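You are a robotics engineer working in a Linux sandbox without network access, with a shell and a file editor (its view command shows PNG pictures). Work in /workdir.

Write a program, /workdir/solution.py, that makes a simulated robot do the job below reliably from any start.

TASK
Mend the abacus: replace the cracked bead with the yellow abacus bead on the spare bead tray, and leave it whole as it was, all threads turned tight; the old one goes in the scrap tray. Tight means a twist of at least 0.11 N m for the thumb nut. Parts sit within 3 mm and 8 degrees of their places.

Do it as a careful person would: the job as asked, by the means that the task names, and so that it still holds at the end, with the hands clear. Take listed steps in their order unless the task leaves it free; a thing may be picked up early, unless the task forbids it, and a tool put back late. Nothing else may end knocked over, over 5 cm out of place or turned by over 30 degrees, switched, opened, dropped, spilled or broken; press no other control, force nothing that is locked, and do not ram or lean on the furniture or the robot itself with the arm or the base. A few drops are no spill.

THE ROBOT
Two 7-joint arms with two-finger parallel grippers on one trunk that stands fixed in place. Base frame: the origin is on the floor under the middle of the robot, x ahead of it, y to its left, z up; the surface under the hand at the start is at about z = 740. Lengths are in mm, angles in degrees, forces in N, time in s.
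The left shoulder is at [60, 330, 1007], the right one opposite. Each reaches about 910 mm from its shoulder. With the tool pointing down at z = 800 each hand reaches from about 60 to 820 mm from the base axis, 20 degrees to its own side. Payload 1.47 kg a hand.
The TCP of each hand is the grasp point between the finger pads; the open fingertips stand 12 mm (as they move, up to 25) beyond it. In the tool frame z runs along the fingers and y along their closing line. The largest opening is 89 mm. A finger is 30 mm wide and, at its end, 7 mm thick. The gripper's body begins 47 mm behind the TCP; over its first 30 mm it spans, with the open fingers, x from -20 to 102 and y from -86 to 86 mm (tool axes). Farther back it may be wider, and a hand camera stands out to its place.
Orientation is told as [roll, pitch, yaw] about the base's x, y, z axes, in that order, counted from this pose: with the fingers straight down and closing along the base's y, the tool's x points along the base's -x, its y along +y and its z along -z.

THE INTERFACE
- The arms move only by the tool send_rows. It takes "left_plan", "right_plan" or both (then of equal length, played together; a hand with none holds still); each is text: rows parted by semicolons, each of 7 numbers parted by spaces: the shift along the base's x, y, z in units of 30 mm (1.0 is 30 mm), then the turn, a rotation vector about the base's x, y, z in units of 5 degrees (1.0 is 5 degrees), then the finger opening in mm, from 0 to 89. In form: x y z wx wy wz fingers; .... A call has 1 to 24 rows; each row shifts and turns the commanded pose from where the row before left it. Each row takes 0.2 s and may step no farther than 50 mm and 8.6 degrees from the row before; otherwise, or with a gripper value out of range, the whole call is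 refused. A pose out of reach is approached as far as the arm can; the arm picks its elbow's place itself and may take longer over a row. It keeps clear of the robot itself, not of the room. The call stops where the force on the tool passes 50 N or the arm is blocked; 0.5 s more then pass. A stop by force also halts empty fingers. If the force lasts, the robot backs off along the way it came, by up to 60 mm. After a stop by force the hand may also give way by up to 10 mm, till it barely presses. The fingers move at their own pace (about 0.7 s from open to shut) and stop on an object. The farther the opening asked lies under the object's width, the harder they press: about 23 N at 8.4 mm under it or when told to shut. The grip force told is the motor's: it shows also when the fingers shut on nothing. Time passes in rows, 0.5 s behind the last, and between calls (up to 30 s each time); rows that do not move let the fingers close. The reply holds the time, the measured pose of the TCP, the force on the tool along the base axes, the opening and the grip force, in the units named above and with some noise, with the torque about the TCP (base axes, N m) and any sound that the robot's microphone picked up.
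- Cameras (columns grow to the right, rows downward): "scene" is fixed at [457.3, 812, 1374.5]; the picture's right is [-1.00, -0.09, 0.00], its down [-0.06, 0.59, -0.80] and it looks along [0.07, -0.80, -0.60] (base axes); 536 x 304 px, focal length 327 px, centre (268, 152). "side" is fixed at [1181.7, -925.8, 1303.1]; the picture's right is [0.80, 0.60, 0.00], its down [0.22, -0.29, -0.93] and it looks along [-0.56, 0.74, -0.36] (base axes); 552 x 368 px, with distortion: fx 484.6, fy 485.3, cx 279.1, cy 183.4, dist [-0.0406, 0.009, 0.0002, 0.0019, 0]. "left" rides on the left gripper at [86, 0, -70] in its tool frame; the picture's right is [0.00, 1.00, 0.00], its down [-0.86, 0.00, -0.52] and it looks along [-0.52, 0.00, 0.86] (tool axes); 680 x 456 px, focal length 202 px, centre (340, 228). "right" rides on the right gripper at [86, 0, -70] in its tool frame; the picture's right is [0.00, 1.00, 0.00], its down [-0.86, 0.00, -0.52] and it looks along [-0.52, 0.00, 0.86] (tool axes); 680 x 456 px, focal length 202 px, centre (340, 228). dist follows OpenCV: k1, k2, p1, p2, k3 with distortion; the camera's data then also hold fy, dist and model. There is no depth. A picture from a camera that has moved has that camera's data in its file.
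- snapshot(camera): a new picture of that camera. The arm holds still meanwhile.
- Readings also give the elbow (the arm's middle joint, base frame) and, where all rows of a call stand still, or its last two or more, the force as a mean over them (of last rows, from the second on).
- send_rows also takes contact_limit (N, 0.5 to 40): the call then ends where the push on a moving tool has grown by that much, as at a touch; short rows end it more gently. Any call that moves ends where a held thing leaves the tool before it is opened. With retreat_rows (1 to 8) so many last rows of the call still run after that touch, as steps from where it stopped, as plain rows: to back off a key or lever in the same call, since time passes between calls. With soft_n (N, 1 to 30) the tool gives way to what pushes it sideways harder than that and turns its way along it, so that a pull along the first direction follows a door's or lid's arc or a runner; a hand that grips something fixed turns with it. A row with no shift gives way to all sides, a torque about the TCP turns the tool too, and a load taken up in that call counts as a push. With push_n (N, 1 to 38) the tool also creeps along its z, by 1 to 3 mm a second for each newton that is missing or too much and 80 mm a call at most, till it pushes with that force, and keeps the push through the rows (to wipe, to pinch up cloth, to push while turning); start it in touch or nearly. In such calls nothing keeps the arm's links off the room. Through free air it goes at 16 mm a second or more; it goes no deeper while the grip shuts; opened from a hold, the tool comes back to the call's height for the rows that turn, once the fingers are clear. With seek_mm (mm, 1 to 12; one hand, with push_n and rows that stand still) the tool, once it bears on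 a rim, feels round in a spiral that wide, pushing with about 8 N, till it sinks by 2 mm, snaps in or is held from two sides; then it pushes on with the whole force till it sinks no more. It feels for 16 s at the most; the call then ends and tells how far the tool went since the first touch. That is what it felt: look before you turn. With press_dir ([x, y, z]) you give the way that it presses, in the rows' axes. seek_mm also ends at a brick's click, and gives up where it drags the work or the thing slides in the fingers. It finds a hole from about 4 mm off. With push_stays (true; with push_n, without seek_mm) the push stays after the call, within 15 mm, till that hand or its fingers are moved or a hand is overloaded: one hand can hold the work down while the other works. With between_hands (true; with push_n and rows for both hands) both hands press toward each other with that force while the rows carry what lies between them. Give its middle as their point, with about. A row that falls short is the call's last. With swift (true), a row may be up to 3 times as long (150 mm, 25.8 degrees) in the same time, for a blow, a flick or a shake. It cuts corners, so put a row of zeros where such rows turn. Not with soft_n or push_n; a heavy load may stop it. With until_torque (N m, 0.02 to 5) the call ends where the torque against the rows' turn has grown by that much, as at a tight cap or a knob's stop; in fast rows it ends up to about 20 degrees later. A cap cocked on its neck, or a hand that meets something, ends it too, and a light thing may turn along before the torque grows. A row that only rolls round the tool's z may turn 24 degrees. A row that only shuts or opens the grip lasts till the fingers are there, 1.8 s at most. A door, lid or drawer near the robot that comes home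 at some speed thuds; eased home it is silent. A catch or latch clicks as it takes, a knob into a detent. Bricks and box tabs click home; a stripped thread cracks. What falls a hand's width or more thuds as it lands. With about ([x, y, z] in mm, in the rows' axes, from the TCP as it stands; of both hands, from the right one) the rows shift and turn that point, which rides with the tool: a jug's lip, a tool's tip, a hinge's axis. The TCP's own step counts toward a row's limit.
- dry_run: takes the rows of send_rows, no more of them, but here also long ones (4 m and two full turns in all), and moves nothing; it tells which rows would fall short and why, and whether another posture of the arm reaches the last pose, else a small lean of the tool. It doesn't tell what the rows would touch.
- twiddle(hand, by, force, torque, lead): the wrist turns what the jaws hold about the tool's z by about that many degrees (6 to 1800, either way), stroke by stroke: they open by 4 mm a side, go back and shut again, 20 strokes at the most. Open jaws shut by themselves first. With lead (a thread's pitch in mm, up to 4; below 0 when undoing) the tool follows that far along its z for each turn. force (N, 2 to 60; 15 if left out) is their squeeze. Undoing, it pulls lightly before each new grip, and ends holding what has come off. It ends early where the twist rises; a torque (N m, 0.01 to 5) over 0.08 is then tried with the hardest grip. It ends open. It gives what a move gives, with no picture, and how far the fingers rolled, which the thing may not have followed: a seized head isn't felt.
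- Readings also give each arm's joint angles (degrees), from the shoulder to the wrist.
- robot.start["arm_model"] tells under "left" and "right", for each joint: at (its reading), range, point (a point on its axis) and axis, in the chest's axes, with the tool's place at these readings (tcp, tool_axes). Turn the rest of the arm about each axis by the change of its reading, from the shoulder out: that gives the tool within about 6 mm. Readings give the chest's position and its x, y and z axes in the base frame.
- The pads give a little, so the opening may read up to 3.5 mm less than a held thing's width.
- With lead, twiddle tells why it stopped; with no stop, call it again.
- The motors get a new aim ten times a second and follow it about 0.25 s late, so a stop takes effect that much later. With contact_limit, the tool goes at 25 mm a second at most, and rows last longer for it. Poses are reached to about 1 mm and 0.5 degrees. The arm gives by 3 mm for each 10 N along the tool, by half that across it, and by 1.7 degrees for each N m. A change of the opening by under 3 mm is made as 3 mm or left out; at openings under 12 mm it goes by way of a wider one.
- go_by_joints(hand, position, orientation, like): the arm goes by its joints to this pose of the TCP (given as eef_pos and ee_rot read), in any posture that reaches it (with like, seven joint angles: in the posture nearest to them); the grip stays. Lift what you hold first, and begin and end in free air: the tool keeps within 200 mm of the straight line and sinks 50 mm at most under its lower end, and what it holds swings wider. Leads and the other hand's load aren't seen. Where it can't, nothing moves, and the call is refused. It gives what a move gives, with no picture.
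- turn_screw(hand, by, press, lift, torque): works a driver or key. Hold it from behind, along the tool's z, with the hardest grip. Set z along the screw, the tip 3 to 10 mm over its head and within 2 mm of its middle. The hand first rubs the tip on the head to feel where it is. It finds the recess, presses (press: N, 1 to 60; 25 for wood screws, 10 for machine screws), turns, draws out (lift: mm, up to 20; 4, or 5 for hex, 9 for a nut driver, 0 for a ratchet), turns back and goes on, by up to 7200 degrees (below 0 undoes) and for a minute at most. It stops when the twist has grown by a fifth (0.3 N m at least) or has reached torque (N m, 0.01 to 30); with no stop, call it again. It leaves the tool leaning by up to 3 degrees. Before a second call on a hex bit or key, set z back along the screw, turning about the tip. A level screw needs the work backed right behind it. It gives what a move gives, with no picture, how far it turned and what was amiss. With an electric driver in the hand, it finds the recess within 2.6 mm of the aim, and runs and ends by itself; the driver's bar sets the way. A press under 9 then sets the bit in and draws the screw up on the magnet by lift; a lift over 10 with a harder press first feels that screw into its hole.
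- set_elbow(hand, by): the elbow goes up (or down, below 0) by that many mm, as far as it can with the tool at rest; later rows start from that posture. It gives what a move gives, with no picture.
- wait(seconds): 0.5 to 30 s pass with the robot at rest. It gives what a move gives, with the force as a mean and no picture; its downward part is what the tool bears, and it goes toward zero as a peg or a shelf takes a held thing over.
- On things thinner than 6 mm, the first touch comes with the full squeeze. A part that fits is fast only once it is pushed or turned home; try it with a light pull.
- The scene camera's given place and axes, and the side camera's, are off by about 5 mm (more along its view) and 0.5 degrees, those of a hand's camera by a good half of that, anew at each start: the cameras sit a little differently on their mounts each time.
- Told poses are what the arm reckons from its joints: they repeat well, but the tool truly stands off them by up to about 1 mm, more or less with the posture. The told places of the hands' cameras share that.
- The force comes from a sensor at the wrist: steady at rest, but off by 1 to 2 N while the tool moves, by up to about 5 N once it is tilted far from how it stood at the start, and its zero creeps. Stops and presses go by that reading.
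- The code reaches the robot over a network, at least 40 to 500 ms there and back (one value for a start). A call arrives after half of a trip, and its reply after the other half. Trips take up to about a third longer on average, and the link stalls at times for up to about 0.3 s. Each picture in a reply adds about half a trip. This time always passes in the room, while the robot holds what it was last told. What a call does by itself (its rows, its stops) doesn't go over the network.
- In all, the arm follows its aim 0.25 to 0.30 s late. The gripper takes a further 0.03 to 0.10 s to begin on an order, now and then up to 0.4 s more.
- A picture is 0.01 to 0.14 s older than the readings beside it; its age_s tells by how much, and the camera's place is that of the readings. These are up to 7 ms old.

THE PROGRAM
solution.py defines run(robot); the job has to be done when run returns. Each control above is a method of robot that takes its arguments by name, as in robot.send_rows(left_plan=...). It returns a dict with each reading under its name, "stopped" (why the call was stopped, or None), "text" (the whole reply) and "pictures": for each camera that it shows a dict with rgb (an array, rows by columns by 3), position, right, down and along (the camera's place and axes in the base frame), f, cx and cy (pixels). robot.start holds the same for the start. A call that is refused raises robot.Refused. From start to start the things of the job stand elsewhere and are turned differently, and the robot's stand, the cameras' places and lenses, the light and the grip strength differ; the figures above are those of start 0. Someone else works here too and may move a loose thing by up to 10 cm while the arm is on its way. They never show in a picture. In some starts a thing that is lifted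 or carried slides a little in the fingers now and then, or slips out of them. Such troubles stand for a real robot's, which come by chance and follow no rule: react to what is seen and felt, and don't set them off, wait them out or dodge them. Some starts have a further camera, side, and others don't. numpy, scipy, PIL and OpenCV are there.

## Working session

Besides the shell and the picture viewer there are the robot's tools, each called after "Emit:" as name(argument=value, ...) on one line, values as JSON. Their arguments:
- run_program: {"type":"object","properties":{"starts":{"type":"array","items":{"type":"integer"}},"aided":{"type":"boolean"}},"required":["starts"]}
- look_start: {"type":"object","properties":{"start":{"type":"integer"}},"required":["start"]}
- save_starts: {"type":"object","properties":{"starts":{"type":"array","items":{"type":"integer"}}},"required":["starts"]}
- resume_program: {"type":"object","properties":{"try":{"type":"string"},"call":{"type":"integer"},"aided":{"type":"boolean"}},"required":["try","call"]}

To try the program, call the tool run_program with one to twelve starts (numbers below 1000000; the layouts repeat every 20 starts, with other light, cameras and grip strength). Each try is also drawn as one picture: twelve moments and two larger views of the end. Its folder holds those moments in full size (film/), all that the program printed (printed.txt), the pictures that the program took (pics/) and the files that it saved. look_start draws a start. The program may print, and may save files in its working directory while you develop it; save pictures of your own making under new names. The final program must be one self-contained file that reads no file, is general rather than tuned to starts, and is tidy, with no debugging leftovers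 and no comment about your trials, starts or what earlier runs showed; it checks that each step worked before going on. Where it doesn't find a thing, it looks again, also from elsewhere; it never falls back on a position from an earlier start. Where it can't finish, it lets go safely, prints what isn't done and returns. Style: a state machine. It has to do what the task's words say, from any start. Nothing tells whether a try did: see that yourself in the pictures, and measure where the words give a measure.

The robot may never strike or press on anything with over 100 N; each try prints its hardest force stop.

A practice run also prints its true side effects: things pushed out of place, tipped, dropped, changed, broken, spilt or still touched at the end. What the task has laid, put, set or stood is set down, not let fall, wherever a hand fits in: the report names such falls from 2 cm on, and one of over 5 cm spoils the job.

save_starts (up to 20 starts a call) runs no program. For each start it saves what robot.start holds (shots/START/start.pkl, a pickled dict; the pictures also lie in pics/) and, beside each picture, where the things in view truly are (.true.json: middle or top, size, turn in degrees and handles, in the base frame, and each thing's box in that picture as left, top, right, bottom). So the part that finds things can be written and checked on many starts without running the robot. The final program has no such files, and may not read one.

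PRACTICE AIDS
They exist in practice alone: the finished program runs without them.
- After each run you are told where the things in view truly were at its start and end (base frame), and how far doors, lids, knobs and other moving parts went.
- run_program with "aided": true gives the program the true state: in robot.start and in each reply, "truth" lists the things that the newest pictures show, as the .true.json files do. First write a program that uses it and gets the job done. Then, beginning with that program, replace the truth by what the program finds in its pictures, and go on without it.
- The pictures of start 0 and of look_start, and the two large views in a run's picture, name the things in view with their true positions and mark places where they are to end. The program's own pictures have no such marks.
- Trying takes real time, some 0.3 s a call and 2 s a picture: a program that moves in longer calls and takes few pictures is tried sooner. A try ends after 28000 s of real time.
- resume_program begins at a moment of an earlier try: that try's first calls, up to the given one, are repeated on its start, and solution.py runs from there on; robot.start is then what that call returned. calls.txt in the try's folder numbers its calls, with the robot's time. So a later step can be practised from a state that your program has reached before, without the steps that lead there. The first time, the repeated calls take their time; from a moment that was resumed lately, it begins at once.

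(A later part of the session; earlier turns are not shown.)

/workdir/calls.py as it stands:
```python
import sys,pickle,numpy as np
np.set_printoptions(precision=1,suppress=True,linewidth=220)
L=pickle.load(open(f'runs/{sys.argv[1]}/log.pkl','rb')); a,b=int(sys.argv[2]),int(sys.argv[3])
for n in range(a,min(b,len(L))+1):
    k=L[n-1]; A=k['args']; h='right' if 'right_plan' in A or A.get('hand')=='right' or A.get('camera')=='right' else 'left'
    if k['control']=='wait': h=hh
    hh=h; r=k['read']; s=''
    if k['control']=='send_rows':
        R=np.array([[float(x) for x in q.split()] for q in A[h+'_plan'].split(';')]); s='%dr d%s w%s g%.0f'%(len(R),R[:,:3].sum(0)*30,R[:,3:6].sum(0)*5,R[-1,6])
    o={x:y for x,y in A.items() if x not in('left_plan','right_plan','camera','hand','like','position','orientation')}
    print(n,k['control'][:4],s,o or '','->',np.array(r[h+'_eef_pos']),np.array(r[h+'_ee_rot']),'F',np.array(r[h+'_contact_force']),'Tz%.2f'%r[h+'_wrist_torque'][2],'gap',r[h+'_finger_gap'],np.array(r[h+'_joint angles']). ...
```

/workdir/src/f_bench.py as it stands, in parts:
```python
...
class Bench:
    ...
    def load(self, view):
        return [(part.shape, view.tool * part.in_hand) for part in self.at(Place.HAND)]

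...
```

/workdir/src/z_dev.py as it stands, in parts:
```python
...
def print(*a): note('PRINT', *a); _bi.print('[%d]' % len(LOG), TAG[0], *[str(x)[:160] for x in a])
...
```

Emit:
run_program(starts=[7,8,13])

```text
start 7: the program ran to its end; ended at 759 s after 498 calls; force stops 0; side effects: none; picture: runs/023_start7/film.png
truly, at the start (base frame, mm): abacus base middle [545.0, -53.0, 830.0], turned -157.0 degrees; blue abacus bead middle [591.0, -34.0, 773.0], turned -157.0 degrees; blue abacus bead middle [591.0, -34.0, 791.0], turned -157.0 degrees; blue abacus bead middle [591.0, -34.0, 809.0], turned -157.0 degrees; blue abacus bead middle [591.0, -34.0, 827.0], turned -157.0 degrees; yellow abacus bead middle [545.0, -53.0, 773.0], turned -157.0 degrees; yellow abacus bead middle [545.0, -53.0, 791.0], turned -157.0 degrees; yellow abacus bead middle [545.0, -53.0, 809.0], turned -157.0 degrees; yellow abacus bead middle [585.0, 300.0, 753.0], turned -76.0 degrees; green abacus bead middle [498.0, -72.0, 773.0], turned -157.0 degrees; green abacus bead middle [498.0, -72.0, 791.0], turned -157.0 degrees; green abacus bead middle [498.0, -72.0, 809.0], turned -157.0 degrees; green abacus bead middle [498.0, -72.0, 827.0], turned -157.0 degrees; abacus beam middle [545.0, -53.0, 860.0], turned -157.0 degrees; red abacus bead middle [591.0, -34.0, 875.0], turned -157.0 degrees; red abacus bead middle [545.0, -53.0, 875.0], turned -157.0 degrees
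truly, at the end (base frame, mm): abacus base middle [544.0, -53.0, 830.0], turned -157.0 degrees; blue abacus bead middle [590.0, -34.0, 773.0], turned -157.0 degrees; blue abacus bead middle [590.0, -34.0, 791.0], turned -157.0 degrees; blue abacus bead middle [590.0, -34.0, 809.0], turned -157.0 degrees; blue abacus bead middle [590.0, -34.0, 827.0], turned -157.0 degrees; yellow abacus bead middle [544.0, -53.0, 773.0], turned -157.0 degrees; yellow abacus bead middle [544.0, -53.0, 791.0], turned -157.0 degrees; yellow abacus bead middle [544.0, -53.0, 809.0], turned -157.0 degrees; yellow abacus bead middle [585.0, 300.0, 753.0], turned -76.0 degrees; green abacus bead middle [498.0, -72.0, 773.0], turned -157.0 degrees; green abacus bead middle [498.0, -72.0, 791.0], turned -157.0 degrees; green abacus bead middle [498.0, -72.0, 809.0], turned -157.0 degrees; green abacus bead middle [498.0, -72.0, 827.0], turned -157.0 degrees; abacus beam middle [544.0, -53.0, 860.0], turned -157.0 degrees; red abacus bead middle [591.0, -34.0, 875.0], turned -157.0 degrees; red abacus bead middle [544.0, -53.0, 875.0], turned -157.0 degrees
[76] unscrew:thumb nut upright in hand 0 {}
[81] unscrew:thumb nut plan: practice drop
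[93] pick_up:thumb nut pick_up: the thumb nut lies otherwise than it seemed
[159] pick_up:thumb nut upright in hand 1 {'PICK_UP': 4, 'STAND_UP': 2}
[164] pick_up:thumb nut plan: practice drop
[176] pick_up:thumb nut pick_up: the thumb nut lies otherwise than it seemed
[241] pick_up:thumb nut pick_up: the left arm did not get there: out of reach
[243] recover:thumb nut recover: the left arm fell short
[310] pick_up:thumb nut upright in hand 2 {'PICK_UP': 6, 'STAND_UP': 3}
[315] pick_up:thumb nut plan: practice drop
[324] pick_up:thumb nut pick_up: the thumb nut is no longer there
[330] pick_up:thumb nut pick_up: the thumb nut is no longer there
[403] pick_up:thumb nut upright in hand 3 {'PICK_UP': 5, 'STAND_UP': 2}
[408] pick_up:thumb nut plan: practice drop
[420] pick_up:thumb nut pick_up: the thumb nut lies otherwise than it seemed
[488] pick_up:thumb nut upright in hand 4 {'PICK_UP': 4, 'STAND_UP': 2}
calls 498 clock 759.2 wall 1377

start 8: the program ran to its end; ended at 278 s after 140 calls; force stops 0; side effects: none; picture: runs/023_start8/film.png
truly, at the start (base frame, mm): abacus base middle [573.0, 40.0, 830.0], turned -118.0 degrees; blue abacus bead middle [596.0, 84.0, 773.0], turned -118.0 degrees; blue abacus bead middle [596.0, 84.0, 791.0], turned -118.0 degrees; blue abacus bead middle [596.0, 84.0, 809.0], turned -118.0 degrees; blue abacus bead middle [596.0, 84.0, 827.0], turned -118.0 degrees; yellow abacus bead middle [573.0, 40.0, 773.0], turned -118.0 degrees; yellow abacus bead middle [573.0, 40.0, 791.0], turned -118.0 degrees; yellow abacus bead middle [573.0, 40.0, 809.0], turned -118.0 degrees; yellow abacus bead middle [576.0, 379.0, 753.0], turned -63.0 degrees; green abacus bead middle [549.0, -4.0, 773.0], turned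 -118.0 degrees; green abacus bead middle [549.0, -4.0, 791.0], turned -118.0 degrees; green abacus bead middle [549.0, -4.0, 809.0], turned -118.0 degrees; green abacus bead middle [549.0, -4.0, 827.0], turned -118.0 degrees; abacus beam middle [573.0, 40.0, 860.0], turned -118.0 degrees; red abacus bead middle [596.0, 84.0, 875.0], turned -118.0 degrees; red abacus bead middle [573.0, 40.0, 875.0], turned -118.0 degrees
truly, at the end (base frame, mm): abacus base middle [572.0, 40.0, 830.0], turned -118.0 degrees; blue abacus bead middle [596.0, 84.0, 773.0], turned -118.0 degrees; blue abacus bead middle [596.0, 84.0, 791.0], turned -118.0 degrees; blue abacus bead middle [596.0, 84.0, 809.0], turned -118.0 degrees; blue abacus bead middle [596.0, 84.0, 827.0], turned -118.0 degrees; yellow abacus bead middle [572.0, 40.0, 773.0], turned -118.0 degrees; yellow abacus bead middle [572.0, 40.0, 791.0], turned -118.0 degrees; yellow abacus bead middle [572.0, 40.0, 809.0], turned -118.0 degrees; yellow abacus bead middle [576.0, 379.0, 753.0], turned -63.0 degrees; green abacus bead middle [549.0, -4.0, 773.0], turned -118.0 degrees; green abacus bead middle [549.0, -4.0, 791.0], turned -118.0 degrees; green abacus bead middle [549.0, -4.0, 809.0], turned -118.0 degrees; green abacus bead middle [549.0, -4.0, 827.0], turned -118.0 degrees; abacus beam middle [572.0, 40.0, 860.0], turned -118.0 degrees; red abacus bead middle [596.0, 84.0, 875.0], turned -118.0 degrees; red abacus bead middle [572.0, 40.0, 875.0], turned -118.0 degrees
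[74] unscrew:thumb nut upright in hand 0 {}
[79] unscrew:thumb nut plan: practice drop
[91] pick_up:thumb nut pick_up: the thumb nut has moved
[104] pick_up:thumb nut pick_up: the thumb nut has moved
[109] pick_up:thumb nut pick_up: the thumb nut is no longer there
[118] pick_up:thumb nut pick_up: the thumb nut lies otherwise than it seemed
[123] pick_up:thumb nut pick_up: the thumb nut is no longer there
[132] pick_up:thumb nut pick_up: the thumb nut lies otherwise than it seemed
[137] pick_up:thumb nut pick_up: the thumb nut is no longer there
[140] recover: Not done: the thumb nut is not in its place; the cracked bead is not in its place; the spare bead is not in its place; the nut is not tight
calls 140 clock 277.3 wall 820

start 13: the program ran to its end; ended at 333 s after 178 calls; force stops 0; side effects: abacus rail on the floor; picture: runs/023_start13/film.png
truly, at the start (base frame, mm): abacus base middle [627.0, -65.0, 830.0], turned -62.0 degrees; blue abacus bead middle [603.0, -21.0, 773.0], turned -62.0 degrees; blue abacus bead middle [603.0, -21.0, 791.0], turned -62.0 degrees; blue abacus bead middle [603.0, -21.0, 809.0], turned -62.0 degrees; blue abacus bead middle [603.0, -21.0, 827.0], turned -62.0 degrees; yellow abacus bead middle [627.0, -65.0, 773.0], turned -62.0 degrees; yellow abacus bead middle [627.0, -65.0, 791.0], turned -62.0 degrees; yellow abacus bead middle [627.0, -65.0, 809.0], turned -62.0 degrees; yellow abacus bead middle [700.0, 299.0, 753.0], turned -97.0 degrees; green abacus bead middle [650.0, -109.0, 773.0], turned -62.0 degrees; green abacus bead middle [650.0, -109.0, 791.0], turned -62.0 degrees; green abacus bead middle [650.0, -109.0, 809.0], turned -62.0 degrees; green abacus bead middle [650.0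, -109.0, 827.0], turned -62.0 degrees; abacus beam middle [627.0, -65.0, 860.0], turned -62.0 degrees; red abacus bead middle [603.0, -21.0, 875.0], turned -62.0 degrees; red abacus bead middle [627.0, -65.0, 875.0], turned -62.0 degrees
truly, at the end (base frame, mm): abacus base middle [637.0, -72.0, 830.0], turned -66.0 degrees; blue abacus bead middle [617.0, -27.0, 773.0], turned -68.0 degrees; blue abacus bead middle [617.0, -27.0, 791.0], turned -68.0 degrees; blue abacus bead middle [617.0, -27.0, 809.0], turned -68.0 degrees; blue abacus bead middle [617.0, -27.0, 827.0], turned -68.0 degrees; yellow abacus bead middle [637.0, -72.0, 773.0], turned -69.0 degrees; yellow abacus bead middle [637.0, -72.0, 791.0], turned -69.0 degrees; yellow abacus bead middle [637.0, -73.0, 809.0], turned -70.0 degrees; yellow abacus bead middle [700.0, 299.0, 753.0], turned -97.0 degrees; green abacus bead middle [658.0, -118.0, 773.0], turned -69.0 degrees; green abacus bead middle [658.0, -118.0, 791.0], turned -69.0 degrees; green abacus bead middle [658.0, -118.0, 809.0], turned -69.0 degrees; green abacus bead middle [658.0, -118.0, 827.0], turned -69.0 degrees; abacus beam middle [637.0, -73.0, 860.0], turned -66.0 degrees; red abacus bead middle [617.0, -27.0, 875.0], turned -68.0 degrees; red abacus bead middle [637.0, -72.0, 875.0], turned -67.0 degrees
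[98] unscrew:thumb nut upright in hand 0 {}
[103] unscrew:thumb nut plan: practice drop
[127] pick_up:thumb nut pick_up: the thumb nut lies otherwise than it seemed
[146] stand_up:thumb nut stand_up: the right arm did not get there: stopped in row 6 (right hand): the arm was blocked (hand on something outside); the commanded pose is now the measure
[150] stand_up:thumb nut stand_up: the right arm did not get there: stopped in row 6 (right hand): the arm was blocked (hand on something outside); the commanded pose is now the measure
[154] stand_up:thumb nut stand_up: the right arm did not get there: stopped in row 6 (right hand): the arm was blocked (hand on something outside); the commanded pose is now the measure
[158] stand_up:thumb nut stand_up: the right arm did not get there: stopped in row 6 (right hand): the arm was blocked (hand on something outside); the commanded pose is now the measure
[162] stand_up:thumb nut stand_up: the right arm did not get there: stopped in row 6 (right hand): the arm was blocked (hand on something outside); the commanded pose is now the measure
[166] stand_up:thumb nut stand_up: the right arm did not get there: stopped in row 6 (right hand): the arm was blocked (hand on something outside); the commanded pose is now the measure
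[178] pick_up:thumb nut pick_up: neither arm reaches there
[178] pick_up:thumb nut pick_up: neither arm reaches there
[178] pick_up:thumb nut pick_up: neither arm reaches there
[178] pick_up:thumb nut pick_up: neither arm reaches there
[178] pick_up:thumb nut pick_up: neither arm reaches there
[178] recover: Not done: the thumb nut is not in its place; the cracked bead is not in its place; the spare bead is not in its place; the nut is not tight
calls 178 clock 332.5 wall 1011
```

```bash
cd /workdir; python3 calls.py 023_start13 141 151 j | cut -c1-260; grep -E "joints" runs/023_start7/notes.txt | cut -c1-100; python3 - <<'EOF'
import pickle
L=pickle.load(open('/workdir/runs/023_start13/log.pkl','rb'))
for n in (145,146): print(L[n-1]['read']['right_elbow'], L[n-1]['reply']['text'][-500:])
EOF
awk -F'[][ ]' '$2>=79 && $2<=125' runs/023_start8/notes.txt | cut -c1-130
```

```text
141 send 1r d[0. 0. 0.] w[0. 0. 0.] g0  -> [ 525.6 -136.6  767.6] [  0.    0.  120.2] F [0.  0.1 0.1] Tz0.00 gap 27.7 [ 23  24  -1 121   0  35  82] 
142 send 3r d[ 0.  0. 35.] w[0. 0. 0.] g0  -> [ 525.2 -136.8  802.7] [  0.    0.  120.2] F [-0.2  0.1 -0.4] Tz0.00 gap 27.7 [ 23  20  -1 120   0  40  82] 
143 snap   -> [ 525.2 -136.8  802.7] [  0.    0.  120.2] F [-0.2  0.1 -0.4] Tz0.00 gap 27.7 [ 23  20  -1 120   0  40  82] 
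144 send 6r d[  0.    0.  182.3] w[0. 0. 0.] g0  -> [ 525.  -136.9  985.6] [  0.1   0.  120.1] F [ 0.1  0.2 -0.1] Tz0.00 gap 27.7 [ 23   6  -1 107   0  67  82] 
145 send 11r d[240.6 250.8  -0.2] w[-28.6 -49.7  59.8] g0  -> [766.3 113.6 984.2] [ -0.5  59.8 179.5] F [ 0.7 -0.7 -0.1] Tz0.08 gap 27.7 [ 41  52  -8  59 -58  32  81] 
146 send 6r d[  -0.1    0.1 -184.8] w[-0.1 -0.1  0. ] g0  -> [772.  123.6 831.7] [ -3.9  61.8 176.8] F [ 0.7 -0.6 -0.3] Tz0.08 gap 27.7 [ 45  70 -19  52 -66  24 101] stopped in row 6 (right hand): the arm was blocked (hand on something outside); the commanded 
147 send 24r d[  0.    0.  107.8] w[0. 0. 0.] g0 {'contact_limit': 3.0} -> [771.4 122.7 937.2] [ -3.5  61.7 177.2] F [ 0.8 -0.6 -0.2] Tz0.07 gap 27.7 [ 44  58 -14  57 -61  27  89] 
148 send 5r d[ 0.   0.  22.5] w[0. 0. 0.] g0 {'contact_limit': 3.0} -> [771.2 122.9 959.9] [ -3.6  61.7 177.1] F [ 0.9 -0.4 -0.2] Tz0.05 gap 27.7 [ 43  56 -13  57 -60  28  86] 
149 send 1r d[ 0.  0. 23.] w[0. 0. 0.] g0  -> [771.5 122.8 982.8] [ -3.5  61.8 177.1] F [ 0.9 -0.5 -0.2] Tz0.06 gap 27.7 [ 43  54 -12  56 -58  30  83] 
150 send 6r d[  -5.9   -9.4 -184.3] w[-1.8  1.8 -0.2] g0  -> [770.6 124.5 830.3] [ -3.2  62.  177.7] F [ 0.5 -0.8 -0.1] Tz0.11 gap 27.7 [ 46  70 -21  53 -64  23 101] stopped in row 6 (right hand): the arm was blocked (hand on something outside); the commanded 
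151 send 24r d[  0.    0.  105.4] w[0. 0. 0.] g0 {'contact_limit': 3.0} -> [770.5 123.2 934. ] [ -2.9  61.8 178. ] F [ 0.8 -0.7 -0.1] Tz0.08 gap 27.7 [ 45  58 -16  58 -60  26  89] 
[112 195s]    travel joints [ 82.9  47.7 -26.9  95.4 -88.7  26.7 134.8]
[137 230s]    travel joints [  80.8   46.   -26.6   95.7 -118.5   17.9  152.7]
[195 318s]    travel joints [ 87.8  49.8 -33.7  95.7 -84.6  22.7 134.6]
[220 352s]    travel joints [  33.3   21.7   -8.   132.7  130.3   41.9 -155.2]
[286 450s]    travel joints [-68.4 -60.  125.2 138.   21.1 -29.9  51. ]
[354 555s]    travel joints [   7.5   32.6   45.8  131.9 -130.9   56.8  141.6]
[381 591s]    travel joints [  48.4   23.9    3.7  129.6 -127.2   42.   154.5]
[439 678s]    travel joints [  57.    23.9   -5.2  129.2 -126.9   39.4  156.8]
[464 711s]    travel joints [  74.1   26.3  -23.2  127.6 -126.9   33.1  162.5]
[263.0, -162.1, 1146.2] .4]
left_elbow: [-25.1, 401.8, 1283.0]
right_eef_pos: [766.3, 113.6, 984.2]
right_ee_rot: [-0.5, 59.8, 179.5]
right_contact_force: [0.7, -0.7, -0.1]
right_wrist_torque: [0.08, 0.06, 0.08]
right_finger_gap: 27.7
right_finger_force: 28.0
right_joint angles: [41.3, 52.1, -8.4, 58.9, -58.4, 31.7, 80.6]
right_elbow: [263.0, -162.1, 1146.2]
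right joints allow a turn about the tool's z of: [100.0, -260.0]
chest position: [0.0, 0.2, 1007.1]
chest axes: [[1.0, 0.0, 0.0], [0.0, 1.0, 0.0], [0.0, 0.0, 1.0]]
[279.0, -135.9, 1062.0] les: [44.8, 69.7, -18.6, 52.1, -66.1, 23.5, 101.3]
right_elbow: [279.0, -135.9, 1062.0]
right joints allow a turn about the tool's z of: [80.0, -280.0]
the right wrist leant on something, up to 43 N
chest position: [-0.2, 0.1, 1007.1]
chest axes: [[1.0, 0.0, 0.0002], [0.0, 1.0, 0.0001], [-0.0002, -0.0001, 1.0]]
hardest press of base, trunk or arm so far: 43 N
stops so far: 1
stopped in row 6 (right hand): the arm was blocked (hand on something outside); the commanded pose is now the measured one
[79 167s] DROP 50.0 15.02281476799881
[79 167s] PRINT plan: practice drop
[79 167s] == recover:thumb nut left wall 712
[81 177s]    feel False to [ 440.8 -102.3  962. ] at [ 441.3 -102.   962.9] F[0.1 0.  0.1]
[82 178s] == locate:thumb nut left wall 721
[85 182s]    refine thumb nut [418.4 -87.5 740. ] -123.4 s0.94
[85 182s]    refine thumb nut [416.7 -87.6 740. ] -123.4 s0.87
[85 182s]    stances [416.8 -86.5 740. ] {0: np.float64(0.94), 68: np.float64(0.66), 180: np.float64(0.79)}
[85 182s] == pick_up:thumb nut left wall 725
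[88 187s]    refine thumb nut [414.6 -89.8 740. ] -123.4 s1.00
[88 187s]    stances [415.4 -90.5 740. ] {0: np.float64(1.0)}
[91 191s] PRINT pick_up: the thumb nut has moved
[91 191s] == recover:thumb nut left wall 734
[93 199s]    feel False to [414.6 -90.2 962. ] at [414.3 -90.6 962.4] F[-0.1 -0.6  0. ]
[94 200s] == pick_up:thumb nut left wall 741
[96 201s]    refine thumb nut [ 403.6 -155.6  740. ] -123.4 s0.92
[96 201s]    stances [ 403.6 -154.8  740. ] {0: np.float64(0.92)}
[99 207s]    stances [ 370.6 -146.6  740. ] {0: np.float64(0.35), 68: np.float64(0.3), 180: np.float64(0.18)}
[99 207s]    refine thumb nut [ 410.2 -158.   740. ] -123.4 s0.58
[99 207s]    stances [ 414.6 -158.6  740. ] {0: np.float64(0.58), 68: np.float64(0.56), 180: np.float64(0.21)}
[99 207s]    refine thumb nut [ 410.4 -159.   741.1] -123.4 s0.53
[101 212s]    feel False to [ 410.4 -159.   781.1] at [ 410.2 -158.7  781.3] F[-0.2 -0.2  0. ]
[102 214s]    feel False to [ 410.4 -159.   766.1] at [ 410.2 -158.7  766.2] F[ 0.  -0.2  0.3]
[104 215s] PRINT pick_up: the thumb nut has moved
[104 215s] == recover:thumb nut left wall 757
[106 226s]    feel False to [ 410.2 -158.3  962. ] at [ 410.7 -158.2  961.6] F[-0.3 -0.5  0.3]
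[107 227s] == pick_up:thumb nut left wall 767
[109 229s]    refine thumb nut [ 409.7 -155.4  741. ] -123.4 s0.67
[109 229s]    stances [ 411.4 -156.   741.1] {0: np.float64(0.67)}
[109 229s] PRINT pick_up: the thumb nut is no longer there
[109 229s] == recover:thumb nut left wall 769
[109 229s] == locate:thumb nut left wall 769
[112 233s]    refine thumb nut [ 406.3 -155.1  741. ] -123.4 s1.00
[112 233s]    refine thumb nut [ 406.4 -155.7  741. ] -123.4 s0.73
[112 233s]    stances [ 405.6 -153.8  741.1] {0: np.float64(1.0), 68: np.float64(0.64), 180: np.float64(0.65)}
[112 233s]    refine thumb nut [191.7 -21.4 740. ] -123.4 s0.43
[112 233s]    stances [195.6 -21.8 740. ] {0: np.float64(0.43), 68: np.float64(0.25), 180: np.float64(0.15)}
[112 233s]    refine thumb nut [ 566.1 -164.3  740. ] -123.4 s0.52
[112 233s]    refine thumb nut [ 570.9 -161.4  740. ] -123.4 s0.50
[112 233s]    stances [ 567.6 -165.8  740. ] {0: np.float64(0.52), 68: np.float64(0.54), 180: np.float64(0.42)}
[112 233s] == pick_up:thumb nut left wall 773
[115 237s]    refine thumb nut [ 408.4 -157.2  741. ] -123.4 s0.90
[115 237s]    stances [ 409.3 -156.1  741. ] {0: np.float64(0.9)}
[118 241s]    refine thumb nut [ 409.6 -159.6  741. ] -123.4 s0.59
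[118 241s]    refine thumb nut [ 405.9 -155.3  741. ] -123.4 s0.88
[118 241s]    stances [ 409.4 -158.2  741. ] {0: np.float64(0.59), 68: np.float64(0.52), 180: np.float64(0.8)}
[118 241s]    stances [ 377.4 -194.2  740. ] {0: np.float64(0.37), 68: np.float64(0.33), 180: np.float64(0.18)}
[118 241s] PRINT pick_up: the thumb nut lies otherwise than it seemed
[118 241s] == recover:thumb nut left wall 782
[120 250s]    feel False to [ 408.4 -157.5  962. ] at [ 408.1 -157.2  962.4] F[ 0.1 -0.1  0.4]
[121 251s] == pick_up:thumb nut left wall 791
[123 252s]    refine thumb nut [ 406.1 -155.9  741. ] -123.4 s0.71
[123 252s]    stances [ 408.9 -158.3  741. ] {180: np.float64(0.63)}
[123 252s] PRINT pick_up: the thumb nut is no longer there
[123 252s] == recover:thumb nut left wall 793
[123 252s] == locate:thumb nut left wall 793
```

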